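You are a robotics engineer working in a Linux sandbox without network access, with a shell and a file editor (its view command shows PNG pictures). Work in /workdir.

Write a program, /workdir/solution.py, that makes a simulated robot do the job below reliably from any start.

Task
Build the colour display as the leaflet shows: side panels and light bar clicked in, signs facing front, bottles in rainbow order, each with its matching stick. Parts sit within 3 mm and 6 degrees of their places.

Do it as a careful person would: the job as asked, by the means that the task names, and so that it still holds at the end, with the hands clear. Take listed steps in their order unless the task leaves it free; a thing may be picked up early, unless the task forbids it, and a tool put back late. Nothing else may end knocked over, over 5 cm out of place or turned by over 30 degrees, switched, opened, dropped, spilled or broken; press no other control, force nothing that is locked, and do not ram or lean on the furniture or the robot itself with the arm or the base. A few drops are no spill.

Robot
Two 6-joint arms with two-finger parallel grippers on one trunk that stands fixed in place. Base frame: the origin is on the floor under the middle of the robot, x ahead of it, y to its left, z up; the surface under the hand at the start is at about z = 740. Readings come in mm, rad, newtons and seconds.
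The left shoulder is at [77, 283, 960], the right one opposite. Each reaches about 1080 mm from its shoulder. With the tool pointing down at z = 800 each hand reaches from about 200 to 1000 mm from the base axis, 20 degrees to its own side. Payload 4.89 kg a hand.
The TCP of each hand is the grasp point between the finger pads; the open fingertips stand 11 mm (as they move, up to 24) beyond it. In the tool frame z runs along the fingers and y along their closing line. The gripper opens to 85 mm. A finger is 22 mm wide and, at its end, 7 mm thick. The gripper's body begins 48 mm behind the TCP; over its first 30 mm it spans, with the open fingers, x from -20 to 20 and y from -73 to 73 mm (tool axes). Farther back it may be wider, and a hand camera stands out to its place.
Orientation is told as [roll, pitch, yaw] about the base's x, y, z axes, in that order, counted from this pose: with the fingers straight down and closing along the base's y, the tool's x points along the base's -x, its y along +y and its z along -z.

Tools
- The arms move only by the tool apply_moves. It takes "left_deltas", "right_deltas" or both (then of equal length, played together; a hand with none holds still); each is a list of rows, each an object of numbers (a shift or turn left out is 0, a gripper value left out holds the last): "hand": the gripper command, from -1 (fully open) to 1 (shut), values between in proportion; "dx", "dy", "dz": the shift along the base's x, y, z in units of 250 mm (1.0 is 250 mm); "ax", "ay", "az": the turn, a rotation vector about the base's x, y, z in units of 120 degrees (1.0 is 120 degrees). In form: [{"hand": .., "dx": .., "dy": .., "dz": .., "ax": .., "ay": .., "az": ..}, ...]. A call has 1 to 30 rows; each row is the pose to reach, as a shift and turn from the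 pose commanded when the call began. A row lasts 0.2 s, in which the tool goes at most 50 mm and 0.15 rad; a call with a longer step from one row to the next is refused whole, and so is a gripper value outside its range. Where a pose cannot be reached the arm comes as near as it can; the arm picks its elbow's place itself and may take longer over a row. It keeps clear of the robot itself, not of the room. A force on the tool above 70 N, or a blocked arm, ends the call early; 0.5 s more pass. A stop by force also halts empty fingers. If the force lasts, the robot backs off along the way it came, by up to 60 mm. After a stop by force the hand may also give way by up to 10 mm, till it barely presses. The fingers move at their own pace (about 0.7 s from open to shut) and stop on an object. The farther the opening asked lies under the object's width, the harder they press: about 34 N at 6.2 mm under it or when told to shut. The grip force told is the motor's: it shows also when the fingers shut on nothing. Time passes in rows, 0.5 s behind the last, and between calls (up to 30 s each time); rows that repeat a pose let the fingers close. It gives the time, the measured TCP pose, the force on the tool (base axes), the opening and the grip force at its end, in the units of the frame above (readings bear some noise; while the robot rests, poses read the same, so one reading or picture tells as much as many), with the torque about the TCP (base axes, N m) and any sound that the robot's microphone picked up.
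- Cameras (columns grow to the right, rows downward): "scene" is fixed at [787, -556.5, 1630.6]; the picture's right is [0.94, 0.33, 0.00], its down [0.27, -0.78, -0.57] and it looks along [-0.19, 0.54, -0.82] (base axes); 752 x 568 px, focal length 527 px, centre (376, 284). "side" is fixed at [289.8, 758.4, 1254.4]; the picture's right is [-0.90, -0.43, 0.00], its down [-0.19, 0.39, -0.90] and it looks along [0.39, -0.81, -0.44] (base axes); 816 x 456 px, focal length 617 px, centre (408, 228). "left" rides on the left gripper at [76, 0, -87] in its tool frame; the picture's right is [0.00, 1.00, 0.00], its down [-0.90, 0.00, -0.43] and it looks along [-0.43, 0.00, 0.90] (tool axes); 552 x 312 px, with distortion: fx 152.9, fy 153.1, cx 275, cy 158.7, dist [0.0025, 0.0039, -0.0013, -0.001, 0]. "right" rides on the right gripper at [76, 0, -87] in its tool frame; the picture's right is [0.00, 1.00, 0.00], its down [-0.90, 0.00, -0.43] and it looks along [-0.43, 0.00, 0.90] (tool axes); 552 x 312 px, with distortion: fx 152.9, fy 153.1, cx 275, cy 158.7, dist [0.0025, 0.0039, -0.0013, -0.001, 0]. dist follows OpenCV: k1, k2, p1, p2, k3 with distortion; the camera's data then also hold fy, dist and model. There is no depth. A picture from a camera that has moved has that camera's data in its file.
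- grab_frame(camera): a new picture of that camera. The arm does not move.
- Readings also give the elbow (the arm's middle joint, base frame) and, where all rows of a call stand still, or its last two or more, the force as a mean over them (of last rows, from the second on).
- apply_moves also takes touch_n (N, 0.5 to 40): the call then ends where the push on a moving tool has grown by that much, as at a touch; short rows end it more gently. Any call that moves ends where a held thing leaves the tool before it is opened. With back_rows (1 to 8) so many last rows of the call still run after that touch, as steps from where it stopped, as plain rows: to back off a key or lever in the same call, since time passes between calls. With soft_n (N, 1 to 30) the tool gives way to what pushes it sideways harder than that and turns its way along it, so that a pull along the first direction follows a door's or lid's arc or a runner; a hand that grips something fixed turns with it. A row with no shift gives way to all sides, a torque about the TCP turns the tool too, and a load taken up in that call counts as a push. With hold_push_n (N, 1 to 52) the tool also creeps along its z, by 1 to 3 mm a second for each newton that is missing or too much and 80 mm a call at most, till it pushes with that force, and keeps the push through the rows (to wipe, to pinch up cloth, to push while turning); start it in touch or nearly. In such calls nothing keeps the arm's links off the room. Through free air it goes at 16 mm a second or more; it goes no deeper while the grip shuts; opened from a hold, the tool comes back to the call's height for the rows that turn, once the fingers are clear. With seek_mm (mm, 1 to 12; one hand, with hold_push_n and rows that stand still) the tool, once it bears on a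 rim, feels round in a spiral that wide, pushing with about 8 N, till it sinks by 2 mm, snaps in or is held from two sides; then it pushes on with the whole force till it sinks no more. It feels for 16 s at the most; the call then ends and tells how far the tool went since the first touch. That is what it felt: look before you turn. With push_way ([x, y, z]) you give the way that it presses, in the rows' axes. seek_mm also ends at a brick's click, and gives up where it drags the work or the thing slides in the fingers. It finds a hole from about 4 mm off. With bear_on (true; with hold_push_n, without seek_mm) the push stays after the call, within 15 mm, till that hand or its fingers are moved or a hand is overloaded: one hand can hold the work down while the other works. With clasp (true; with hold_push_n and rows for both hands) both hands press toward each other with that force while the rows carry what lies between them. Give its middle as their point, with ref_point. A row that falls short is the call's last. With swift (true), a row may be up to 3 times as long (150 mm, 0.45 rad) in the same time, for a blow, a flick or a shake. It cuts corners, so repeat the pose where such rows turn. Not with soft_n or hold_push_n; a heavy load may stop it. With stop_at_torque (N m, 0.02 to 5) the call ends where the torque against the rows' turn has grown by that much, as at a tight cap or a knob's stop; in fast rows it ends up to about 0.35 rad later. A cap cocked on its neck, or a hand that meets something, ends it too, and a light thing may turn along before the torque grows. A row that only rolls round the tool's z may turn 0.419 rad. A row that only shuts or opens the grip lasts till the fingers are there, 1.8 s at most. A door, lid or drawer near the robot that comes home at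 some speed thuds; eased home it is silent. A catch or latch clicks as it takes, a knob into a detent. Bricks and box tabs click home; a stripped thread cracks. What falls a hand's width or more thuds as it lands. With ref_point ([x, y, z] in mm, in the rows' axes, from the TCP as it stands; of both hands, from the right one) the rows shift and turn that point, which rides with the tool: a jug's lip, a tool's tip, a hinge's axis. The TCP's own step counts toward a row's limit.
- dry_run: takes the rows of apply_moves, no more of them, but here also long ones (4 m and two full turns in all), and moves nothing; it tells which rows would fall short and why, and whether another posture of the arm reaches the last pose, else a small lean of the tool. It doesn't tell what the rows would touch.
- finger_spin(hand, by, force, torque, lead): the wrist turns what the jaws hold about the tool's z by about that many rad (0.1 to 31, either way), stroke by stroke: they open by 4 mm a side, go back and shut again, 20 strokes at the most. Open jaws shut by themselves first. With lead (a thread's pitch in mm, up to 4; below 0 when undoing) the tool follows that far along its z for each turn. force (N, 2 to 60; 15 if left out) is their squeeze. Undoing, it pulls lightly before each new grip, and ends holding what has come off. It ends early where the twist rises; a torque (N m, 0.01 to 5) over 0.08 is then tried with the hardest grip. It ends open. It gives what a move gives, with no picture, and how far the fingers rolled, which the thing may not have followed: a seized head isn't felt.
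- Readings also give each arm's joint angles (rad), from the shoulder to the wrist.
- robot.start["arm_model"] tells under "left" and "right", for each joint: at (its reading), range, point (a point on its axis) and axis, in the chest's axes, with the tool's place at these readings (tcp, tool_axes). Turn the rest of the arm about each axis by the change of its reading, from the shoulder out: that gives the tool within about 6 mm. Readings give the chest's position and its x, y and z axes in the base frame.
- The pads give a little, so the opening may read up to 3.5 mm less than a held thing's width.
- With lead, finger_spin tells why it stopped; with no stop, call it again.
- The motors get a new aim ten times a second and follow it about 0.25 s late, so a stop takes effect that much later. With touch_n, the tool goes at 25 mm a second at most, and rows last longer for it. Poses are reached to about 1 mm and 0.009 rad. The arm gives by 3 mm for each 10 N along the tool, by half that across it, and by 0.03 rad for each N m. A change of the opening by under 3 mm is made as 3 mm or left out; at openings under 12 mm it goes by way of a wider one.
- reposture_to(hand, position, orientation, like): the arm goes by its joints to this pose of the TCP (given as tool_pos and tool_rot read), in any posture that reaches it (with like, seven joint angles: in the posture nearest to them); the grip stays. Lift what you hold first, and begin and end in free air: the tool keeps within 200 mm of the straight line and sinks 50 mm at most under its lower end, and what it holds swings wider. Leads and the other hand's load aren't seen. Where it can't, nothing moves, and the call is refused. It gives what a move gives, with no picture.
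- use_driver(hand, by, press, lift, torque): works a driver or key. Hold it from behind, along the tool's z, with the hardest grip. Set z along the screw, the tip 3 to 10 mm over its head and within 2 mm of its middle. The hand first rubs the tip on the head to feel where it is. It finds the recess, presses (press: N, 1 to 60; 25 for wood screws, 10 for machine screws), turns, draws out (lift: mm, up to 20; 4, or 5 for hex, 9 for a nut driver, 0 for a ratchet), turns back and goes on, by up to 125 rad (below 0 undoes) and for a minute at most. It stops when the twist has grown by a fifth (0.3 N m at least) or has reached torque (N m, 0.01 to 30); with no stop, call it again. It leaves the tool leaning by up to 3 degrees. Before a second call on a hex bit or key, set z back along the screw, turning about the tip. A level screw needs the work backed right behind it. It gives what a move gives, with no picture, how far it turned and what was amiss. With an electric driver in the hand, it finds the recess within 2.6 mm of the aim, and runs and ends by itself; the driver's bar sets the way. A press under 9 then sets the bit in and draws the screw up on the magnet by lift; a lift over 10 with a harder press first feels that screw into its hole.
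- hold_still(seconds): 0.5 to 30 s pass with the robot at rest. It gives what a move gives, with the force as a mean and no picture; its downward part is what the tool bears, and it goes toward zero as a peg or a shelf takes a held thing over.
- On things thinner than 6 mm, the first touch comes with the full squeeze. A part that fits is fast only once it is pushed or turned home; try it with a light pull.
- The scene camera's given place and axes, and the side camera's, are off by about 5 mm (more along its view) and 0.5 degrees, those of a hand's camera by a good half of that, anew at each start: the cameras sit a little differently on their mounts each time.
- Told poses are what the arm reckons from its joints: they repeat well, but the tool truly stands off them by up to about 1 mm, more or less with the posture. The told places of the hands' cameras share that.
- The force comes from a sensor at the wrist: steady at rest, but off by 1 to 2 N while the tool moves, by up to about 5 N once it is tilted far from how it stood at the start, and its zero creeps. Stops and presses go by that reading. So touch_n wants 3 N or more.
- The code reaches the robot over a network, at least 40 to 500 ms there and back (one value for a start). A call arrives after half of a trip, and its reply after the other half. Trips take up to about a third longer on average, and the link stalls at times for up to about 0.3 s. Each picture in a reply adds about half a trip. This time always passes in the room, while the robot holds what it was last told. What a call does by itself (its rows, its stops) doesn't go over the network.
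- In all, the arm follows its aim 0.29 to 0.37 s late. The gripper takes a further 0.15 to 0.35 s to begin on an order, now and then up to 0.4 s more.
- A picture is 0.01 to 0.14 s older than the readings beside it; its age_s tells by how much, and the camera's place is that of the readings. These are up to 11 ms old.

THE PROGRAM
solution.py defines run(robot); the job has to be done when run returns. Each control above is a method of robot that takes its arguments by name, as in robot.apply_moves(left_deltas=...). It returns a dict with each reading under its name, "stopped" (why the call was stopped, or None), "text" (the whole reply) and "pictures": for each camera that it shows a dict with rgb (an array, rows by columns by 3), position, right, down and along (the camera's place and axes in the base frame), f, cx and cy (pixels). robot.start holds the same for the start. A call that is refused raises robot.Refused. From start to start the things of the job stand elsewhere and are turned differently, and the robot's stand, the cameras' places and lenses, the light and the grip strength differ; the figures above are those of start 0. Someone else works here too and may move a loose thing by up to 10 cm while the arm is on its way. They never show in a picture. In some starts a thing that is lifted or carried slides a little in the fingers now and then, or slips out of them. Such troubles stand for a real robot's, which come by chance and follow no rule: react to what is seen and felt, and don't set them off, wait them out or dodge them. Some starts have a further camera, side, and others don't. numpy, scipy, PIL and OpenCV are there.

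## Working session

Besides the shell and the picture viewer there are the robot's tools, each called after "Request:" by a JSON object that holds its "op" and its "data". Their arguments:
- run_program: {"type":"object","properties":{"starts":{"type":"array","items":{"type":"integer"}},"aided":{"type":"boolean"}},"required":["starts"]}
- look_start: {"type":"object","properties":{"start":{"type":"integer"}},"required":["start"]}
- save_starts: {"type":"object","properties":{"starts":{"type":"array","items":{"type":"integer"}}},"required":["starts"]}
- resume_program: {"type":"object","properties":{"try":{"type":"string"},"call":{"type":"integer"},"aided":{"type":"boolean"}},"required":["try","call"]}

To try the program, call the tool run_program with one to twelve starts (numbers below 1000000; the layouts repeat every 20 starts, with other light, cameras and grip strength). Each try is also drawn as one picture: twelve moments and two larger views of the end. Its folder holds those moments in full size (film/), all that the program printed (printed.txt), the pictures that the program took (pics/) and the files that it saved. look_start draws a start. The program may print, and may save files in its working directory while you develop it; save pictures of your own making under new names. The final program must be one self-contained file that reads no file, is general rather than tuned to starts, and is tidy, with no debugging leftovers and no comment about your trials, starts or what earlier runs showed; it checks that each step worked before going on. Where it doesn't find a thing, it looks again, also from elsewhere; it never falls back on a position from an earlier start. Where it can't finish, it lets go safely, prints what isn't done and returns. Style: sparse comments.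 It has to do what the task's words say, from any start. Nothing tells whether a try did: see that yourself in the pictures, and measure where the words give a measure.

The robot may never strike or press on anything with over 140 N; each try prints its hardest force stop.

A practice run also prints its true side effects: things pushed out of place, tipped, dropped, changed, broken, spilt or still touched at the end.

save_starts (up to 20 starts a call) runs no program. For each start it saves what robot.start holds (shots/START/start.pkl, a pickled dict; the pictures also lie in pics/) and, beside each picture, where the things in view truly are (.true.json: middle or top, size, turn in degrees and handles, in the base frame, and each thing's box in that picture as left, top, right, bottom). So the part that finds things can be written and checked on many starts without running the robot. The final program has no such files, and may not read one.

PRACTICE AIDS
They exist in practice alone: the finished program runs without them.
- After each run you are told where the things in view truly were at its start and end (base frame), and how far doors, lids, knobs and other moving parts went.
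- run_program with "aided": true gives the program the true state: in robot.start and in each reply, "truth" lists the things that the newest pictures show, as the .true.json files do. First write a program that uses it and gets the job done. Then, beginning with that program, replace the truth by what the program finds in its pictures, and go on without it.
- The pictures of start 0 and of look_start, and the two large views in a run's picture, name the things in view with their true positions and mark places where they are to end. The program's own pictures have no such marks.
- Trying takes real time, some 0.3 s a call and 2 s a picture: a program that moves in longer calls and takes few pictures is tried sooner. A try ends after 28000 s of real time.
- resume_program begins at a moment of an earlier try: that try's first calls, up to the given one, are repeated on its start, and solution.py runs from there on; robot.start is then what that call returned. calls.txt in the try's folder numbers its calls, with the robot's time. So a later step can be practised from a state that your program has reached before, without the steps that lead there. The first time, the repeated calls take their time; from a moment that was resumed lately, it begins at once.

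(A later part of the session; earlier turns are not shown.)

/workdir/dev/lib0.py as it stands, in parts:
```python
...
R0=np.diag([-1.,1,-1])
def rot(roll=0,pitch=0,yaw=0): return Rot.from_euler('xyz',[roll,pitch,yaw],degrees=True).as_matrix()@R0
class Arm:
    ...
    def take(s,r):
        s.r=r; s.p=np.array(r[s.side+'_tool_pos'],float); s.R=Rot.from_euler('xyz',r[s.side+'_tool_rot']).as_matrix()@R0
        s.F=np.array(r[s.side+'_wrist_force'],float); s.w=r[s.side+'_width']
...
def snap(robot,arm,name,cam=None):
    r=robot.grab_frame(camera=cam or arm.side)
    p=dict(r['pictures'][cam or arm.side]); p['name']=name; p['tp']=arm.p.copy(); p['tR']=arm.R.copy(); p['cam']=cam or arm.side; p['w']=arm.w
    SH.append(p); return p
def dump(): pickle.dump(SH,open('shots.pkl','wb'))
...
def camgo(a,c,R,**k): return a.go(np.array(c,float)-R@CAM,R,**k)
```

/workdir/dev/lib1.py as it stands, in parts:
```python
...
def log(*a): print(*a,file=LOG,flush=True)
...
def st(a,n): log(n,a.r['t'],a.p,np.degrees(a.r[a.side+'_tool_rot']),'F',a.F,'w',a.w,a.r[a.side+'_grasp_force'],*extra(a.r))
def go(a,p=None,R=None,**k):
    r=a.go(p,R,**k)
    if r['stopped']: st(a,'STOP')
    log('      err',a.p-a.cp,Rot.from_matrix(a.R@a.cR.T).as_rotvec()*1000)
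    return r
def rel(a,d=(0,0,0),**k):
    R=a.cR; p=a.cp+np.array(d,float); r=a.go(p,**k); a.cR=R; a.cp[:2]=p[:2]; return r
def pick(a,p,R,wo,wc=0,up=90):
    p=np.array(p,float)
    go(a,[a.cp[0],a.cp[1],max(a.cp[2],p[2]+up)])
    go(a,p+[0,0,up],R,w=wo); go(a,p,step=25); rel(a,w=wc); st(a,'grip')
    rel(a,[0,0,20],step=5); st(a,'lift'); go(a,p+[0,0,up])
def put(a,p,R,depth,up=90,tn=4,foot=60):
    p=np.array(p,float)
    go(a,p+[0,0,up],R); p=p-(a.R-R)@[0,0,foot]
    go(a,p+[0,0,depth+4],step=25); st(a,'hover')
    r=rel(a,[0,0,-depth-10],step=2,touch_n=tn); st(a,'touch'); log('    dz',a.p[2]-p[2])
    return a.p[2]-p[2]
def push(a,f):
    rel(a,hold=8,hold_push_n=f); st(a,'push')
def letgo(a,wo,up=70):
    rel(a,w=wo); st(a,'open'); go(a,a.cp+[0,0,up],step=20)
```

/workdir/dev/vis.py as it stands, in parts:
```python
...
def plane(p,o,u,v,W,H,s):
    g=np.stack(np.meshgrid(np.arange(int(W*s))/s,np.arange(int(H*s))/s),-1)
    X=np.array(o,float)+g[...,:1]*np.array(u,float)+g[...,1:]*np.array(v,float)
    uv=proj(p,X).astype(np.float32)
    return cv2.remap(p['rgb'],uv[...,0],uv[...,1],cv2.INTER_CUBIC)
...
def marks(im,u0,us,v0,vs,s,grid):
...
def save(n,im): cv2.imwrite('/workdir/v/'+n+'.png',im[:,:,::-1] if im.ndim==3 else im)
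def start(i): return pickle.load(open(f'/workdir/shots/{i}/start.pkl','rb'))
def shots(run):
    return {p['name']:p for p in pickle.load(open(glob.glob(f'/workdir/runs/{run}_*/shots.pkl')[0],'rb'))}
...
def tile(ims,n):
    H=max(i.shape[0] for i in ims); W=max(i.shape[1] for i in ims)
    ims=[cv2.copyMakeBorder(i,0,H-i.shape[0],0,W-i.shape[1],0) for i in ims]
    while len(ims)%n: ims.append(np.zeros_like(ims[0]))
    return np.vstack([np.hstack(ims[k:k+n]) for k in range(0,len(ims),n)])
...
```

View /workdir/v/a.png

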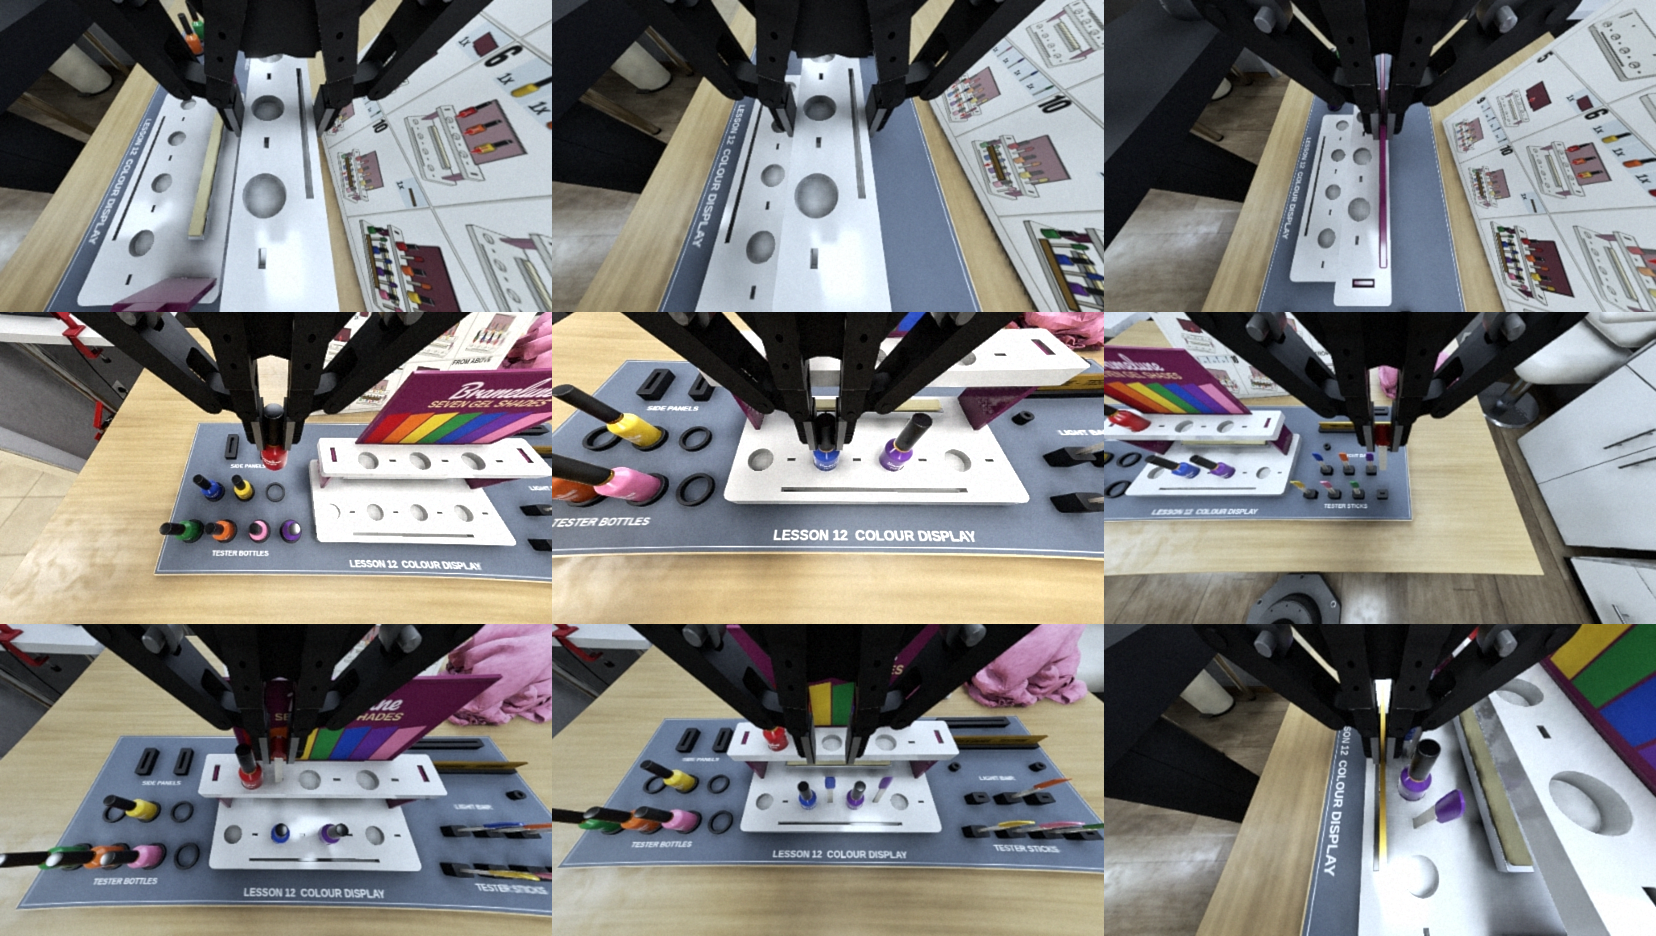

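View /workdir/v/b.png

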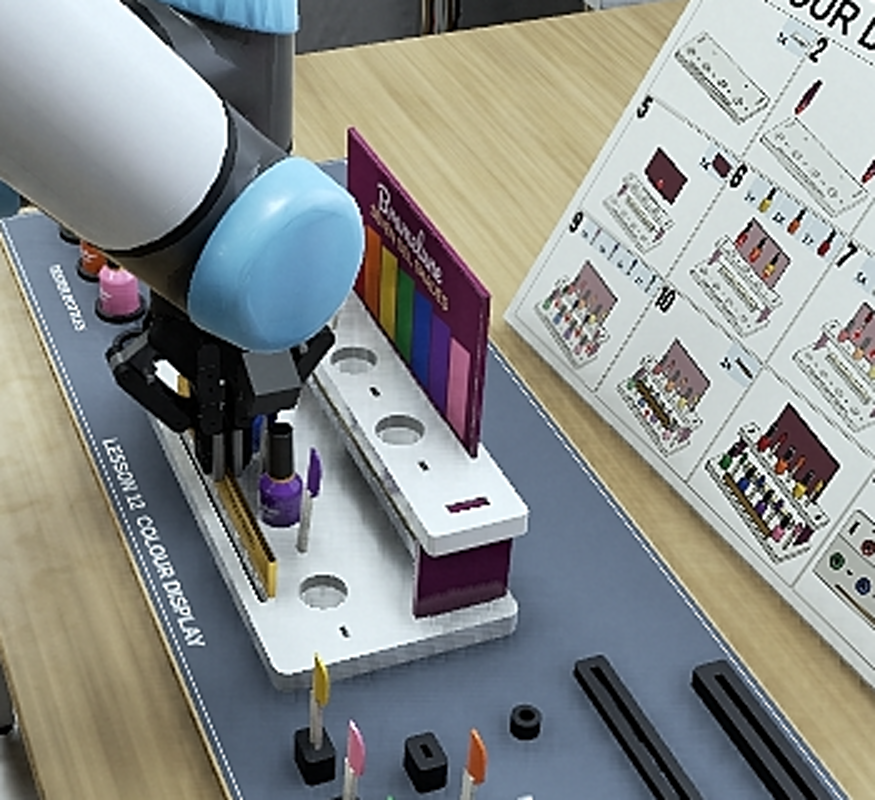

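```bash
cd /workdir; cat >> dev/lib1.py <<'EOF'
def sync(a,R=None):
    R=a.cR if R is None else R; p=a.p+[0,0,3]
    r=a.robot.reposture_to(hand=a.side,position=list(p),orientation=list(Rot.from_matrix(R@R0.T).as_euler('xyz')),like=a.r[a.side+'_joint angles']); a.cp=p; a.cR=R; a.take(r)
def truth(robot,word):
    r=robot.grab_frame(camera='scene')
    for t in r['truth']:
        if word in t['name']: log('   truth',t['name'],t['centre'],t['size'],t['yaw'],t['tilt'],t['foot_top_z'])
EOF
cat > dev/e1.py <<'EOF'
def run(robot):
  try:
    L=Arm(robot,'left'); Rr=Arm(robot,'right')
    h=[t for t in robot.start['truth'] if t['name']=='header sign'][0]['centre']
    B=np.array([h[0]-148.2,h[1]+278.45,0.])
    for a in (L,Rr): sync(a,rot())
    if h[0]==695:
        go(L,B+[-20,200,960],rot())
        camgo(L,B+[-26,260,900],rot(0,-35,-90))
        a=Rr
        for n,s,d,f in (('red',(-66,-333),(-26,-126,756),5),('purple',(-16,-310),(-26,-56,756),15),('blue',(-16,-218),(-26,14,756),30),('green',(-66,-287),(-26,84,756),0)):
            pick(a,B+[*s,828],rot(),30,up=110)
            camgo(L,B+[-26,d[1]+185,875],rot(0,-30,-90))
            go(a,B+[d[0],d[1],938]); go(a,B+[d[0],d[1],860],hold=2); snap(robot,L,n+'obs'); snap(robot,a,n+'k')
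            dz=put(a,B+d+np.array([0.5,0,79]),rot(),9,up=20,foot=79)
            if dz>5:
                rel(a,hold=3,hold_push_n=5,seek_mm=3); st(a,'seek')
            if f:
                push(a,f); rel(a,[0,0,.3*f],hold=2); st(a,'relax')
            snap(robot,L,n+'in'); truth(robot,n+' tester stick')
            letgo(a,26,110); sync(a); snap(robot,L,n+'done'); truth(robot,n+' tester stick')
    else:
        go(Rr,B+[0,-300,1000],rot())
        pick(L,B+[105,232.5,826],rot(),24)
        go(L,B+[0,100,1000]); camgo(Rr,B+[0,-70,990],rot(0,-45,90),hold=2); snap(robot,Rr,'panel'); snap(robot,L,'panel0')
        go(L,B+[-50,430,1000])
        go(L,B+[105,232.5,900]); put(L,B+[105,232.5,826],rot(),12,up=30); letgo(L,30,150); sync(L)
        a=Rr
        for n,x,z,w in(('bar',43,787,34),('sign',93,794,20),('head',148,866,22)):
            go(L,B+[0,350,1050],rot(),w=85)
            pick(a,B+[x,-278,z],rot(0,0,90),w,up=1000-z)
            go(a,B+[0,-80,1040],rot()); camgo(L,B+[0,110,1000 if n!='head' else 960],rot(0,-55,-90),hold=2); snap(robot,L,n); snap(robot,a,n+'0')
            go(L,B+[0,250,1000],rot(0,-55,-90))
            go(a,B+[0,-80,1040],rot(0,0,90)); camgo(L,B+[0,130,1000 if n!='head' else 950],rot(0,-55,-90),hold=2); snap(robot,L,n+'e'); snap(robot,a,n+'e0')
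            go(L,B+[0,250,1000],rot(0,-55,-90))
            go(a,B+[x,-278,1040]); put(a,B+[x,-278,z],rot(0,0,90),12,up=30,foot=0); letgo(a,w,150); sync(a)
        pick(a,B+[-66,-195,828],rot(),30,up=110)
        go(a,B+[0,-80,1040],rot()); camgo(L,B+[0,20,985],rot(0,-40,-90),hold=2); snap(robot,L,'stick'); snap(robot,a,'stick0')
        go(L,B+[0,100,900],rot(0,-40,-90))
        go(a,B+[0,-80,1040],rot(0,0,90)); camgo(L,B+[0,20,985],rot(0,-40,-90),hold=2); snap(robot,L,'sticke'); snap(robot,a,'sticke0')
  finally: dump()
EOF
cat dev/lib0.py dev/lib1.py dev/e1.py > solution.py
```

```text
(no output)
```

Request:
{"op": "run_program", "data": {"starts": [4,5], "aided": true}}

```text
start 4: the program ran to its end; ended at 132 s after 97 calls; force stops 0; side effects: none; picture: runs/008_start4/film.png
truly, at the start (base frame, mm): upper display shelf middle [679.0, -100.0, 756.0], turned -90.0 degrees; header sign middle [695.0, -378.0, 809.0], turned -90.0 degrees; red tester bottle middle [557.0, 110.0, 784.0], turned -115.0 degrees; orange tester bottle middle [492.0, 190.0, 784.0], turned -78.0 degrees; yellow tester bottle middle [557.0, 165.0, 784.0], turned -91.0 degrees; red tester stick middle [481.0, -433.0, 788.0], turned -90.0 degrees; orange tester stick middle [530.0, -364.0, 788.0], turned -90.0 degrees; yellow tester stick middle [480.0, -295.0, 788.0], turned -90.0 degrees; green tester bottle middle [492.0, 245.0, 784.0], turned -104.0 degrees; blue tester bottle middle [557.0, 220.0, 784.0], turned -67.0 degrees; purple tester bottle middle [492.0, 85.0, 784.0], turned -80.0 degrees; pink tester bottle middle [492.0, 135.0, 784.0], turned -93.0 degrees; green tester stick middle [480.0, -387.0, 788.0], turned -90.0 degrees;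 blue tester stick middle [530.0, -318.0, 788.0], turned -90.0 degrees; purple tester stick middle [530.0, -410.0, 788.0], turned -90.0 degrees; pink tester stick middle [480.0, -341.0, 788.0], turned -90.0 degrees
truly, at the end (base frame, mm): upper display shelf middle [679.0, -100.0, 756.0], turned -90.0 degrees; header sign middle [695.0, -378.0, 809.0], turned -90.0 degrees; red tester bottle middle [557.0, 110.0, 784.0], turned -115.0 degrees; orange tester bottle middle [492.0, 190.0, 784.0], turned -78.0 degrees; yellow tester bottle middle [557.0, 165.0, 784.0], turned -91.0 degrees; red tester stick middle [525.0, -226.0, 795.0], turned -90.0 degrees; orange tester stick middle [531.0, -364.0, 788.0], turned -90.0 degrees; yellow tester stick middle [480.0, -295.0, 788.0], turned -90.0 degrees; green tester bottle middle [492.0, 245.0, 784.0], turned -104.0 degrees; blue tester bottle middle [557.0, 220.0, 784.0], turned -67.0 degrees; purple tester bottle middle [492.0, 85.0, 784.0], turned -80.0 degrees; pink tester bottle middle [492.0, 135.0, 784.0], turned -93.0 degrees; green tester stick middle [525.0, -15.0, 795.0], turned -90.0 degrees; blue tester stick middle [525.0, -85.0, 795.0], turned -90.0 degrees; purple tester stick middle [525.0, -155.0, 795.0], turned -90.0 degrees; pink tester stick middle [481.0, -341.0, 788.0], turned -90.0 degrees

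start 5: the program ran to its end; ended at 185 s after 108 calls; force stops 0; side effects: display stick yellow is still touched; picture: runs/008_start5/film.png
truly, at the start (base frame, mm): upper display shelf middle [729.0, -50.0, 756.0], turned -90.0 degrees; header sign middle [745.0, -328.0, 809.0], turned -90.0 degrees; red tester bottle middle [607.0, 160.0, 784.0], turned -115.0 degrees; orange tester bottle middle [542.0, 240.0, 784.0], turned -78.0 degrees; yellow tester bottle middle [607.0, 215.0, 784.0], turned -91.0 degrees; red tester stick middle [530.0, -383.0, 788.0], turned -90.0 degrees; orange tester stick middle [580.0, -314.0, 788.0], turned -90.0 degrees; yellow tester stick middle [530.0, -245.0, 788.0], turned -90.0 degrees; green tester bottle middle [542.0, 295.0, 784.0], turned -104.0 degrees; blue tester bottle middle [607.0, 270.0, 784.0], turned -67.0 degrees; purple tester bottle middle [542.0, 135.0, 784.0], turned -80.0 degrees; pink tester bottle middle [542.0, 185.0, 784.0], turned -93.0 degrees; green tester stick middle [530.0, -337.0, 788.0], turned -90.0 degrees; blue tester stick middle [580.0, -268.0, 788.0], turned -90.0 degrees; purple tester stick middle [580.0, -360.0, 788.0], turned -90.0 degrees; pink tester stick middle [530.0, -291.0, 788.0], turned -90.0 degrees
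truly, at the end (base frame, mm): upper display shelf middle [729.0, -50.0, 756.0], turned -90.0 degrees; header sign middle [752.0, -328.0, 809.0], turned -90.0 degrees; red tester bottle middle [607.0, 160.0, 784.0], turned -115.0 degrees; orange tester bottle middle [542.0, 240.0, 784.0], turned -78.0 degrees; yellow tester bottle middle [607.0, 215.0, 784.0], turned -91.0 degrees; red tester stick middle [530.0, -383.0, 788.0], turned -90.0 degrees; orange tester stick middle [580.0, -314.0, 788.0], turned -90.0 degrees; yellow tester stick middle [598.0, -135.0, 1003.0], turned 0.0 degrees; green tester bottle middle [542.0, 295.0, 784.0], turned -104.0 degrees; blue tester bottle middle [607.0, 270.0, 784.0], turned -67.0 degrees; purple tester bottle middle [542.0, 135.0, 784.0], turned -80.0 degrees; pink tester bottle middle [542.0, 185.0, 784.0], turned -93.0 degrees; green tester stick middle [530.0, -337.0, 788.0], turned -90.0 degrees; blue tester stick middle [580.0, -268.0, 788.0], turned -90.0 degrees; purple tester stick middle [580.0, -360.0, 788.0], turned -90.0 degrees; pink tester stick middle [530.0, -291.0, 788.0], turned -90.0 degrees
```

```bash
cd /workdir; cut -c1-230 runs/008*/log.txt | grep -v -e '^lift' -e '^hover' -e '  err' | sed 's/stopped in row.*/TOUCH/; s/  */ /g'
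```

```text
grip 13.8 [ 480.1 -432.4 828.4] [0.23 0.11 0.11] F [-0.4 0.2 0.3] w 13.9 34.3
touch 25.9 [ 521.6 -226.5 844.4] [0.23 0.11 0.11] F [-0.1 -0.2 1.2] w 13.9 33.5 TOUCH
 dz 9.400789997840661
seek 30.1 [ 522.9 -226.3 835.2] [ 0.69 -0.29 0. ] F [0.8 0. 0.8] w 13.9 33.7 the right tool went since the first touch: [1.2, -0.1, -9.0] TOUCH
push 32.7 [ 523.3 -226.2 835.2] [ 0.63 -0.11 0. ] F [-0.8 -0.3 5.9] w 13.9 34.5
relax 34.1 [ 523.2 -226.2 835.2] [ 0.69 -0.11 0. ] F [ 0. -0.2 0.7] w 13.9 33.6
 truth red tester stick [523.0, -226.0, 795.0] [14.0, 5.0, 79.0] -90.0 2 [756.0, 835.0]
open 36.0 [ 523.3 -226.2 835.2] [ 0.69 -0.11 0. ] F [-0.2 0. 0.6] w 26.1 0.1
 truth red tester stick [526.0, -226.0, 795.0] [14.0, 5.0, 79.0] -90.0 6 [756.0, 835.0]
grip 45.7 [ 530.6 -409.5 827.8] [0.23 0.11 0. ] F [-0.6 0.1 0.7] w 13.9 33.4
touch 57.4 [ 520.9 -155.5 843.7] [0. 0. 0.] F [-0.1 0.1 1. ] w 13.9 33.2 TOUCH
 dz 8.70015799994735
seek 61.6 [ 521.6 -154.7 834.8] [-0.06 -0.57 0. ] F [-0.8 -0.2 1.3] w 13.9 33.6 the right tool went since the first touch: [0.5, 0.7, -9.0] TOUCH
push 64.2 [ 522.7 -154.7 834.5] [-0.11 -0.8 0. ] F [-2.1 -1.3 15. ] w 13.9 33.9
relax 65.7 [ 522.3 -154.7 834.5] [-0.17 -0.92 0. ] F [ 0.5 -1.3 3.2] w 13.9 33.6
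 truth purple tester stick [522.0, -155.0, 796.0] [14.0, 5.0, 79.0] -90.0 1 [756.0, 835.0]
open 67.5 [ 521.8 -154.6 833.4] [-0.17 -0.8 0. ] F [-0.3 -0.2 0.6] w 26.1 0.0
 truth purple tester stick [526.0, -155.0, 795.0] [14.0, 5.0, 79.0] -90.0 6 [756.0, 835.0]
grip 76.9 [ 530.5 -317.4 828.5] [0.11 0. 0. ] F [-0.7 -0.2 0.4] w 13.9 33.6
touch 91.3 [521.9 -85.1 835.4] [0.11 0. 0. ] F [-0.4 -0.2 0.7] w 13.9 33.7 TOUCH
 dz 0.4001579999472824
push 93.9 [524.9 -85.4 832. ] [ 0.17 -0.92 0. ] F [ 2.7 -1. 27.2] w 13.9 32.9
relax 95.3 [522.9 -85.5 832. ] [ 0.11 -0.63 0. ] F [ 2.6 -0.6 8.6] w 13.9 34.0
 truth blue tester stick [523.0, -85.0, 795.0] [14.0, 5.0, 79.0] -90.0 2 [756.0, 835.0]
open 97.6 [522.8 -85.5 832. ] [ 0.11 -0.69 0. ] F [-0.3 0. 0.1] w 26.1 0.1
 truth blue tester stick [525.0, -85.0, 795.0] [14.0, 5.0, 79.0] -90.0 6 [756.0, 835.0]
grip 107.7 [ 480.6 -386.7 828.3] [-0.23 0. 0. ] F [-0.6 -0.2 0.4] w 13.9 33.9
touch 121.9 [521.2 -15.6 844.2] [-0.23 0. 0. ] F [-0.5 -0.3 0.4] w 13.9 33.8 TOUCH
 dz 9.200631999157395
seek 125.9 [522.4 -15.2 835.3] [-0.29 -0.06 0. ] F [ 0.2 -0.1 0.7] w 13.9 33.3 the right tool went since the first touch: [1.2, 0.4, -9.0] TOUCH
 truth green tester stick [522.0, -15.0, 796.0] [14.0, 5.0, 79.0] -90.0 1 [756.0, 835.0]
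open 127.9 [522.2 -15.3 835.3] [ 0.11 -0.34 0. ] F [-0.3 -0.2 0.2] w 26.1 0.0
 truth green tester stick [525.0, -15.0, 795.0] [14.0, 5.0, 79.0] -90.0 6 [756.0, 835.0]
grip 10.0 [701.4 181.3 826.1] [-0.4 -0.11 -0.11] F [ 0.1 -3.4 0.2] w 6.1 38.8
touch 28.3 [702. 183.2 840.3] [ 0.11 -0.11 -0.11] F [-0.2 -0.3 1.6] w 6.1 38.6 TOUCH
 dz 14.300239999679889
open 29.8 [702.1 183.2 840.3] [ 0.11 -0.11 -0.11] F [ 0.1 -0.4 0.9] w 29.9 0.2
grip 42.6 [ 639.7 -327.8 786.7] [ 0.17 -0.11 90.01] F [-0.1 -0.2 0. ] w 18.0 39.7
touch 69.7 [ 639.8 -327.8 791.7] [ 0. -0.11 89.9 ] F [ 0.3 0.2 -0.5] w 18.0 39.8 TOUCH
 dz 4.7000000000000455
open 71.0 [ 639.8 -327.8 791.7] [ 0. -0.11 89.9 ] F [ 0.1 0. -0.4] w 33.8 0.1
grip 83.8 [ 689.8 -327.7 794.2] [ 0. -0.11 89.9 ] F [-0.5 0.2 0.1] w 4.0 36.4
STOP 107.6 [ 690.1 -326.5 1032.4] [ 0.17 0. 89.78] F [ 0. -0.3 -0.7] w 0.0 31.9 TOUCH
touch 113.1 [ 690.1 -328.6 800.9] [ 0.17 0. 89.78] F [ 0. 0.4 -0.5] w 0.0 29.7 TOUCH
 dz 6.899999999999977
open 114.4 [ 690.1 -328.6 800.8] [ 0.17 0. 89.78] F [-0.3 0.3 -0.5] w 20.2 0.1
grip 131.7 [ 744.7 -327.6 870.5] [-0.17 0. 89.9 ] F [0. 0.1 9.4] w 28.8 25.8
touch 157.5 [ 745.6 -327.3 889.5] [ 0.11 -0.11 90.13] F [-0.4 0.6 1.4] w 28.8 25.1 TOUCH
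 dz 23.5
open 158.9 [ 744.8 -327.7 889.5] [ 0.11 -0.11 90.13] F [0.2 0.3 0.2] w 22.7 0.1
grip 169.7 [ 531. -244.5 827.7] [ 0. -0.17 0.11] F [-0.2 -0.2 -0.2] w 14.0 39.3
```

```bash
cd /workdir/dev; python3 -c "
from vis import *
S={p['name']:p for p in pickle.load(open('../runs/008_start5/shots.pkl','rb'))}
def xz(p,y,x0,x1,z0,z1,s=6,g=10,O=np.array([596.8,-49.55,0])):
    im=(255*(plane(p,O+[x0,y,z1],[1,0,0],[0,0,-1],x1-x0,z1-z0,s)/255.)**.7).astype(np.uint8); marks(im,x0,1,z1,-1,s,g); return im
a=tile([xz(S['stick'],-80,-20,20,950,1030,7),xz(S['sticke'],-80,-20,20,950,1030,7),xz(S['bare'],-10,-20,20,970,1050,7)],3)
b=xz(S['panel'],97,-40,40,910,990,7)
c=tile([xz(S['bar'],-80,-100,100,990,1040,3.5),xz(S['sign'],-78,-100,100,985,1035,3.5),xz(S['head'],-78,-100,100,915,965,3.5)],2)
save('a',np.vstack([np.hstack([a,b]),c]))
save('b',cv2.imread('../runs/008_start5/film.png')[400:,:,::-1])"
```

```text
(no output)
```

View /workdir/v/a.png

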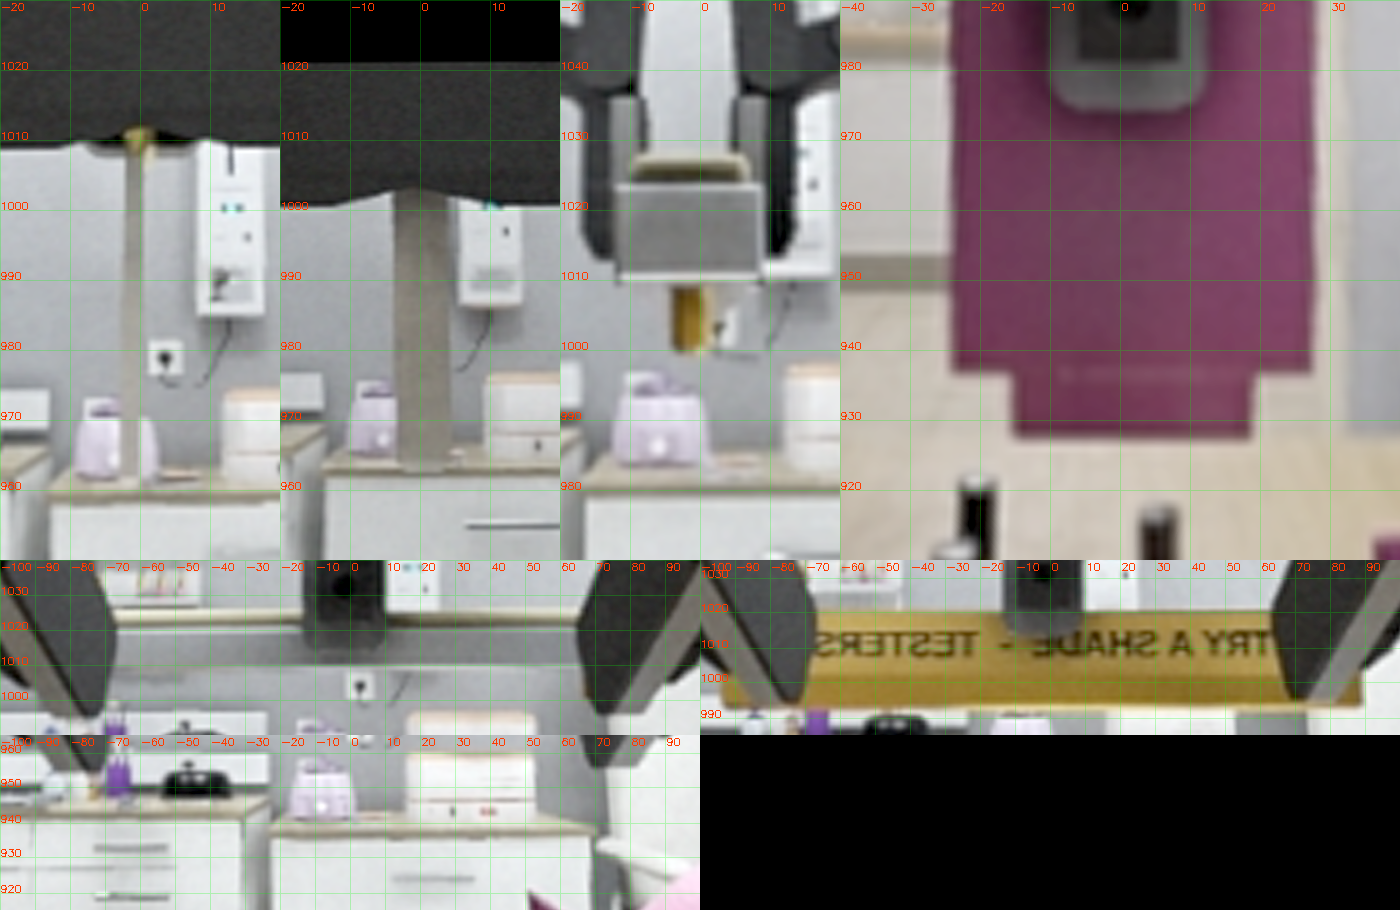

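View /workdir/v/b.png

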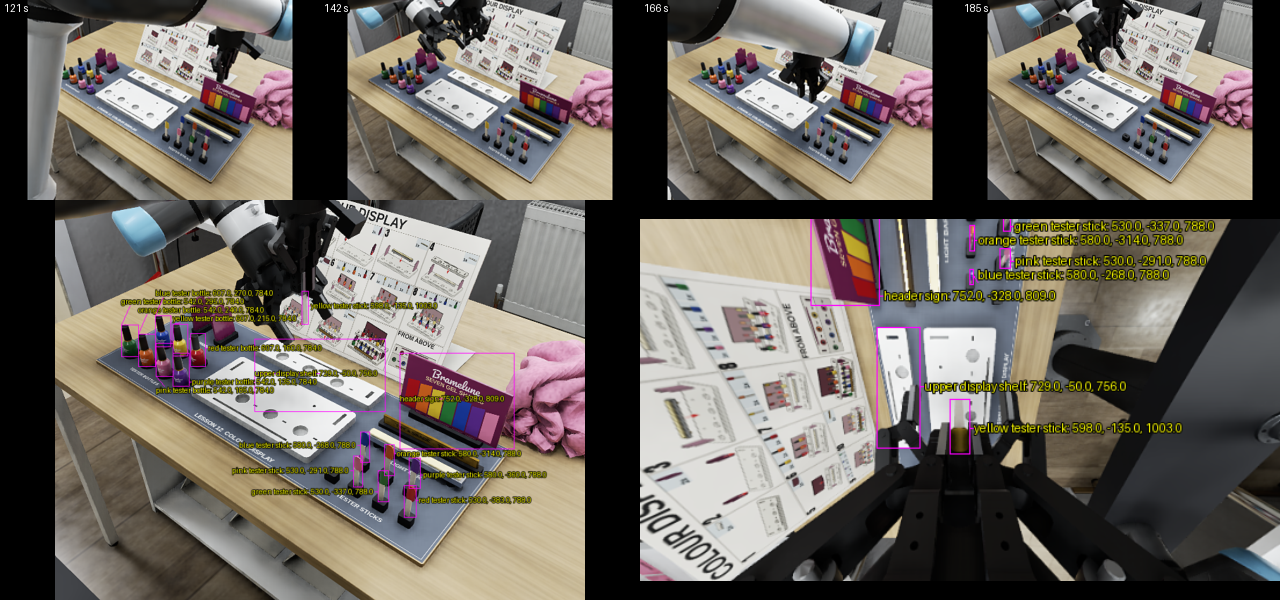

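```bash
cd /workdir; cat > dev/e1.py <<'EOF'
def run(robot):
  try:
    L=Arm(robot,'left'); Rr=Arm(robot,'right')
    h=[t for t in robot.start['truth'] if t['name']=='header sign'][0]['centre']
    B=np.array([h[0]-148.2,h[1]+278.45,0.]); log(B)
    for a in (L,Rr): sync(a,rot())
    def v(a,name,p,yaw,pitch=0,roll=0,w=None):
        r=a.go(B+[0,0,765]+np.array(p),rot(roll,pitch,yaw),hold=2,w=w)
        if r['stopped'] or abs(a.p-a.cp).max()>1.5: log(name,r['stopped'],a.p-a.cp)
        snap(robot,a,a.side[0]+name)
    go(Rr,B+[-50,-400,1000])
    for a,s in((L,1),(Rr,-1)):
        v(a,'c0',[0,s*100,200],0,15,w=0)
        v(a,'c1',[0,s*30,80],0,25)
        v(a,'c2',[10,s*-20,70],0,-25)
        v(a,'c3',[0,60,75],90)
        v(a,'c4',[0,-60,75],-90)
        v(a,'c5',[90,s*80,160],0,10)
        v(a,'c6',[90,s*270,160],0,0)
        v(a,'c7',[-30,s*200,140],0,-10)
        v(a,'c8',[-30,s*350,140],0,-10)
    a=Rr
    for n,s,d,pit,sh in (('red',(-66,-333),(-26,-126,756),-1.7,0),('purple',(-16,-310),(-26,-56,756),-1.7,1),('blue',(-16,-218),(-26,14,756),-2.7,1),('green',(-66,-287),(-26,84,756),-2.7,2)):
        pick(a,B+[*s,828],rot(),30,up=110)
        camgo(L,B+[d[0]-110,d[1]+190,775+170],rot(-20,0,0))
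        R=rot(0,pit); p=B+d+np.array([1.3,0,0])-R@[0,0,79]
        go(a,p+[0,0,100],R); go(a,p+[0,0,22],hold=2); snap(robot,L,n+'obs'); snap(robot,a,n+'k')
        dz=put(a,p,R,9,up=20,foot=79)
        if dz>5:
            rel(a,hold=3,hold_push_n=5,seek_mm=3); st(a,'seek')
        if sh: rel(a,[sh,0,1],step=.5); st(a,'wall')
        truth(robot,n+' tester stick')
        letgo(a,26,110); sync(a,rot()); snap(robot,L,n+'done'); snap(robot,a,n+'done0'); truth(robot,n+' tester stick')
    go(a,B+[-50,-400,1100]); go(L,B+[-50,400,1100])
    truth(robot,'stick')
    robot.hold_still(seconds=30); robot.hold_still(seconds=30)
    truth(robot,'stick')
  finally: dump()
EOF
cat dev/lib0.py dev/lib1.py dev/e1.py > solution.py
```

```text
(no output)
```

Request:
{"op": "run_program", "data": {"starts": [2,13,18,9], "aided": true}}

```text
start 2: the program ran to its end; ended at 268 s after 133 calls; force stops 0; side effects: none; picture: runs/009_start2/film.png
truly, at the start (base frame, mm): upper display shelf middle [836.0, 83.0, 756.0], turned 78.0 degrees; header sign middle [845.0, -228.0, 809.0], turned -90.0 degrees; red tester bottle middle [707.0, 260.0, 784.0], turned -115.0 degrees; orange tester bottle middle [642.0, 340.0, 784.0], turned -78.0 degrees; yellow tester bottle middle [707.0, 315.0, 784.0], turned -91.0 degrees; red tester stick middle [630.0, -283.0, 788.0], turned -90.0 degrees; orange tester stick middle [680.0, -214.0, 788.0], turned -90.0 degrees; yellow tester stick middle [630.0, -145.0, 788.0], turned -90.0 degrees; green tester bottle middle [642.0, 395.0, 784.0], turned -104.0 degrees; blue tester bottle middle [707.0, 370.0, 784.0], turned -67.0 degrees; purple tester bottle middle [642.0, 235.0, 784.0], turned -80.0 degrees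; pink tester bottle middle [642.0, 285.0, 784.0], turned -93.0 degrees; green tester stick middle [630.0, -237.0, 788.0], turned -90.0 degrees; blue tester stick middle [680.0, -168.0, 788.0], turned -90.0 degrees; purple tester stick middle [680.0, -260.0, 788.0], turned -90.0 degrees; pink tester stick middle [630.0, -191.0, 788.0], turned -90.0 degrees
truly, at the end (base frame, mm): upper display shelf middle [836.0, 83.0, 756.0], turned 78.0 degrees; header sign middle [845.0, -228.0, 809.0], turned -90.0 degrees; red tester bottle middle [707.0, 260.0, 784.0], turned -115.0 degrees; orange tester bottle middle [642.0, 340.0, 784.0], turned -78.0 degrees; yellow tester bottle middle [707.0, 315.0, 784.0], turned -91.0 degrees; red tester stick middle [675.0, -76.0, 795.0], turned -90.0 degrees; orange tester stick middle [680.0, -214.0, 788.0], turned -90.0 degrees; yellow tester stick middle [630.0, -145.0, 788.0], turned -90.0 degrees; green tester bottle middle [642.0, 395.0, 784.0], turned -104.0 degrees; blue tester bottle middle [707.0, 370.0, 784.0], turned -67.0 degrees; purple tester bottle middle [642.0, 235.0, 784.0], turned -80.0 degrees; pink tester bottle middle [642.0, 285.0, 784.0], turned -93.0 degrees; green tester stick middle [673.0, 134.0, 795.0], turned -90.0 degrees; blue tester stick middle [668.0, 64.0, 795.0], turned -90.0 degrees; purple tester stick middle [673.0, -6.0, 795.0], turned -90.0 degrees; pink tester stick middle [630.0, -191.0, 788.0], turned -90.0 degrees

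start 13: the program ran to its end; ended at 220 s after 132 calls; force stops 0; side effects: none; picture: runs/009_start13/film.png
truly, at the start (base frame, mm): upper display shelf middle [773.0, 60.0, 756.0], turned 91.0 degrees; header sign middle [795.0, -278.0, 809.0], turned -90.0 degrees; red tester bottle middle [657.0, 210.0, 784.0], turned -115.0 degrees; orange tester bottle middle [592.0, 290.0, 784.0], turned -78.0 degrees; yellow tester bottle middle [657.0, 265.0, 784.0], turned -91.0 degrees; red tester stick middle [580.0, -333.0, 788.0], turned -90.0 degrees; orange tester stick middle [630.0, -264.0, 788.0], turned -90.0 degrees; yellow tester stick middle [580.0, -195.0, 788.0], turned -90.0 degrees; green tester bottle middle [592.0, 345.0, 784.0], turned -104.0 degrees; blue tester bottle middle [657.0, 320.0, 784.0], turned -67.0 degrees; purple tester bottle middle [592.0, 185.0, 784.0], turned -80.0 degrees; pink tester bottle middle [592.0, 235.0, 784.0], turned -93.0 degrees; green tester stick middle [580.0, -287.0, 788.0], turned -90.0 degrees; blue tester stick middle [630.0, -218.0, 788.0], turned -90.0 degrees; purple tester stick middle [630.0, -310.0, 788.0], turned -90.0 degrees; pink tester stick middle [580.0, -241.0, 788.0], turned -90.0 degrees
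truly, at the end (base frame, mm): upper display shelf middle [773.0, 60.0, 756.0], turned 91.0 degrees; header sign middle [795.0, -278.0, 809.0], turned -90.0 degrees; red tester bottle middle [657.0, 210.0, 784.0], turned -115.0 degrees; orange tester bottle middle [592.0, 290.0, 784.0], turned -78.0 degrees; yellow tester bottle middle [657.0, 265.0, 784.0], turned -91.0 degrees; red tester stick middle [625.0, -126.0, 795.0], turned -90.0 degrees; orange tester stick middle [630.0, -264.0, 788.0], turned -90.0 degrees; yellow tester stick middle [580.0, -195.0, 788.0], turned -90.0 degrees; green tester bottle middle [592.0, 345.0, 784.0], turned -104.0 degrees; blue tester bottle middle [657.0, 320.0, 784.0], turned -67.0 degrees; purple tester bottle middle [592.0, 185.0, 784.0], turned -80.0 degrees; pink tester bottle middle [592.0, 235.0, 784.0], turned -93.0 degrees; green tester stick middle [623.0, 84.0, 795.0], turned -90.0 degrees; blue tester stick middle [623.0, 14.0, 795.0], turned -90.0 degrees; purple tester stick middle [622.0, -56.0, 795.0], turned -90.0 degrees; pink tester stick middle [580.0, -241.0, 788.0], turned -90.0 degrees

start 18: the program ran to its end; ended at 266 s after 132 calls; force stops 0; side effects: none; picture: runs/009_start18/film.png
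truly, at the start (base frame, mm): upper display shelf middle [805.0, -111.0, 756.0], turned -93.0 degrees; header sign middle [795.0, -378.0, 809.0], turned -90.0 degrees; red tester bottle middle [657.0, 110.0, 784.0], turned -115.0 degrees; orange tester bottle middle [592.0, 190.0, 784.0], turned -78.0 degrees; yellow tester bottle middle [657.0, 165.0, 784.0], turned -91.0 degrees; red tester stick middle [580.0, -433.0, 788.0], turned -90.0 degrees; orange tester stick middle [630.0, -364.0, 788.0], turned -90.0 degrees; yellow tester stick middle [580.0, -295.0, 788.0], turned -90.0 degrees; green tester bottle middle [592.0, 245.0, 784.0], turned -104.0 degrees; blue tester bottle middle [657.0, 220.0, 784.0], turned -67.0 degrees; purple tester bottle middle [592.0, 85.0, 784.0], turned -80.0 degrees; pink tester bottle middle [592.0, 135.0, 784.0], turned -93.0 degrees; green tester stick middle [580.0, -387.0, 788.0], turned -90.0 degrees; blue tester stick middle [630.0, -318.0, 788.0], turned -90.0 degrees; purple tester stick middle [630.0, -410.0, 788.0], turned -90.0 degrees; pink tester stick middle [580.0, -341.0, 788.0], turned -90.0 degrees
truly, at the end (base frame, mm): upper display shelf middle [805.0, -111.0, 756.0], turned -93.0 degrees; header sign middle [795.0, -378.0, 809.0], turned -90.0 degrees; red tester bottle middle [657.0, 110.0, 784.0], turned -115.0 degrees; orange tester bottle middle [592.0, 190.0, 784.0], turned -78.0 degrees; yellow tester bottle middle [657.0, 165.0, 784.0], turned -91.0 degrees; red tester stick middle [625.0, -226.0, 795.0], turned -90.0 degrees; orange tester stick middle [630.0, -364.0, 788.0], turned -90.0 degrees; yellow tester stick middle [580.0, -295.0, 788.0], turned -90.0 degrees; green tester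 bottle middle [592.0, 245.0, 784.0], turned -104.0 degrees; blue tester bottle middle [657.0, 220.0, 784.0], turned -67.0 degrees; purple tester bottle middle [592.0, 85.0, 784.0], turned -80.0 degrees; pink tester bottle middle [592.0, 135.0, 784.0], turned -93.0 degrees; green tester stick middle [623.0, -16.0, 795.0], turned -90.0 degrees; blue tester stick middle [618.0, -86.0, 795.0], turned -90.0 degrees; purple tester stick middle [625.0, -156.0, 795.0], turned -90.0 degrees; pink tester stick middle [580.0, -341.0, 788.0], turned -90.0 degrees

start 9: the program ran to its end; ended at 218 s after 132 calls; force stops 0; side effects: none; picture: runs/009_start9/film.png
truly, at the start (base frame, mm): upper display shelf middle [829.0, -150.0, 756.0], turned -90.0 degrees; header sign middle [845.0, -428.0, 809.0], turned -90.0 degrees; red tester bottle middle [707.0, 60.0, 784.0], turned -115.0 degrees; orange tester bottle middle [642.0, 140.0, 784.0], turned -78.0 degrees; yellow tester bottle middle [707.0, 115.0, 784.0], turned -91.0 degrees; red tester stick middle [630.0, -483.0, 788.0], turned -90.0 degrees; orange tester stick middle [680.0, -414.0, 788.0], turned -90.0 degrees; yellow tester stick middle [630.0, -345.0, 788.0], turned -90.0 degrees; green tester bottle middle [642.0, 195.0, 784.0], turned -104.0 degrees; blue tester bottle middle [707.0, 170.0, 784.0], turned -67.0 degrees; purple tester bottle middle [642.0, 35.0, 784.0], turned -80.0 degrees; pink tester bottle middle [642.0, 85.0, 784.0], turned -93.0 degrees; green tester stick middle [630.0, -437.0, 788.0], turned -90.0 degrees; blue tester stick middle [680.0, -368.0, 788.0], turned -90.0 degrees; purple tester stick middle [680.0, -460.0, 788.0], turned -90.0 degrees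; pink tester stick middle [630.0, -391.0, 788.0], turned -90.0 degrees
truly, at the end (base frame, mm): upper display shelf middle [829.0, -150.0, 756.0], turned -90.0 degrees; header sign middle [845.0, -428.0, 809.0], turned -90.0 degrees; red tester bottle middle [707.0, 60.0, 784.0], turned -115.0 degrees; orange tester bottle middle [642.0, 140.0, 784.0], turned -78.0 degrees; yellow tester bottle middle [707.0, 115.0, 784.0], turned -91.0 degrees; red tester stick middle [675.0, -276.0, 795.0], turned -90.0 degrees; orange tester stick middle [680.0, -414.0, 788.0], turned -90.0 degrees; yellow tester stick middle [630.0, -345.0, 788.0], turned -90.0 degrees; green tester bottle middle [642.0, 195.0, 784.0], turned -104.0 degrees; blue tester bottle middle [707.0, 170.0, 784.0], turned -67.0 degrees; purple tester bottle middle [642.0, 35.0, 784.0], turned -80.0 degrees; pink tester bottle middle [642.0, 85.0, 784.0], turned -93.0 degrees; green tester stick middle [673.0, -66.0, 795.0], turned -90.0 degrees; blue tester stick middle [668.0, -136.0, 795.0], turned -90.0 degrees; purple tester stick middle [673.0, -206.0, 795.0], turned -90.0 degrees; pink tester stick middle [630.0, -391.0, 788.0], turned -90.0 degrees
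```

```bash
cd /workdir; cut -c1-230 runs/009*/log.txt | grep -e '^\[' -e truth -e dz -e wall -e STOP -e seek -e '^c' | grep -v -e orange -e yellow -e pink| sed 's/stopped in row.*/TOUCH/; s/  */ /g; s/tester stick//; s/\[14.0, 5.0, 79.0\]//; s/\[75.*//; s/^seek.*touch:/seek/; s/^wall.*F/wall/; s/\.0\b//g; s/\(dz [-0-9]*\..\).*/\1/' | tr '\n' ';'
```

```text
[646.8 0.45 0. ]; dz 0.4; truth red  [621, -126, 796]  -90 1 ; truth red  [625, -126, 795]  -90 6 ; dz 0.0;wall [-0.2 1. -0.3] w 13.9 38.4; truth purple  [621, -56, 797]  -90 1 ; truth purple  [622, -56, 795]  -90 0 ; dz -0.0;wall [-0.4 1.5 -0.5] w 13.9 39.2; truth blue  [621, 14, 796]  -90 1 ; truth blue  [623, 14, 795]  -90 1 ; dz -0.1;wall [-2.1 0.9 -0.8] w 13.9 38.6; truth green  [621, 84, 796]  -90 1 ; truth green  [623, 84, 795]  -90 1 ; truth red  [625, -126, 795]  -90 6 ; truth green  [623, 84, 795]  -90 1 ; truth blue  [623, 14, 795]  -90 1 ; truth purple  [622, -56, 795]  -90 0 ; truth red  [625, -126, 795]  -90 6 ; truth green  [623, 84, 795]  -90 1 ; truth blue  [623, 14, 795]  -90 1 ; truth purple  [622, -56, 795]  -90 0 ;[646.8 -99.55 0. ]; dz 0.5; truth red  [621, -226, 796]  -90 1 ; truth red  [625, -226, 795]  -90 6 ; dz -0.2;wall [ 0.5 -0.8 0.6] w 14 40.2; truth purple  [621, -155, 797]  -90 1 ; truth purple  [625, -156, 795]  -90 6 ; dz 0.6;wall [ 0.4 -0.9 0.9] w 14 39.5; truth blue  [620, -86, 797]  -90 2 ; truth blue  [618, -86, 795]  -90 6 ; dz -0.2;wall [-0.8 -0.1 0.1] w 14 39.2; truth green  [621, -16, 796]  -90 2 ; truth green  [623, -16, 795]  -90 2 ; truth red  [625, -226, 795]  -90 6 ; truth green  [623, -16, 795]  -90 2 ; truth blue  [618, -86, 795]  -90 6 ; truth purple  [625, -156, 795]  -90 6 ; truth red  [625, -226, 795]  -90 6 ; truth green  [623, -16, 795]  -90 2 ; truth blue  [618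, -86, 795]  -90 6 ; truth purple  [625, -156, 795]  -90 6 ;[696.8 50.45 0. ]; dz -0.3; truth red  [671, -75, 796]  -90 1 ; truth red  [675, -76, 795]  -90 6 ; dz 8.8;seek [1.2, 0, -9] TOUCH;wall [-1.8 0.1 0.2] w 14.1 36.3; truth purple  [672, -5, 796]  -90 0 ; truth purple  [672, -6, 795]  -90 1 ; dz 0.5;wall [ 0.1 -0.6 1.5] w 14.1 35.6; truth blue  [670, 64, 797]  -90 2 ; truth blue  [668, 64, 795]  -90 6 ; dz 0.9;wall [-1.5 0.9 0.9] w 14.1 35.7; truth green  [671, 134, 797]  -90 1 ; truth green  [673, 134, 795]  -90 1 ; truth red  [675, -76, 795]  -90 6 ; truth green  [673, 134, 795]  -90 1 ; truth blue  [668, 64, 795]  -90 6 ; truth purple  [673, -6, 795]  -90 1 ; truth red  [675, -76, 795]  -90 6 ; truth green  [673, 134, 795]  -90 1 ; truth blue  [668, 64, 795]  -90 6 ; truth purple  [673, -6, 795]  -90 1 ;[ 696.8 -149.55 0. ];c1 None [-2. 6.85 9.4 ];c2 None [-1.6 7.05 9.5 ];c3 None [-1.5 6.85 9.6 ];c4 None [-2. 7.55 9.5 ];c5 None [-14.6 -9.75 -1.3 ];c6 None [-14.3 -9.25 -1.8 ];c7 None [-14.4 -9.85 -1.3 ];c8 None [-14.1 -9.55 -1.4 ]; dz 0.2; truth red  [671, -276, 796]  -90 1 ; truth red  [675, -276, 795]  -90 6 ; dz 0.2;wall [-0.5 0.1 0.3] w 14 35.9; truth purple  [671, -206, 797]  -90 1 ; truth purple  [673, -206, 795]  -90 1 ; dz -0.2;wall [-0.5 0.1 0.2] w 14 36.2; truth blue  [670, -136, 797]  -90 2 ; truth blue  [668, -136, 795]  -90 6 ; dz 0.2;wall [-2.1 0. 0.5] w 14 36; truth green  [671, -66, 796]  -90 1 ; truth green  [673, -66, 795]  -90 2 ; truth red  [675, -276, 795]  -90 6 ; truth green  [673, -66, 795]  -90 2 ; truth blue  [668, -136, 795]  -90 6 ; truth purple  [673, -206, 795]  -90 1 ; truth red  [675, -276, 795]  -90 6 ; truth green  [673, -66, 795]  -90 2 ; truth blue  [668, -136, 795]  -90 6 ; truth purple  [673, -206, 795]  -90 1 ;
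```

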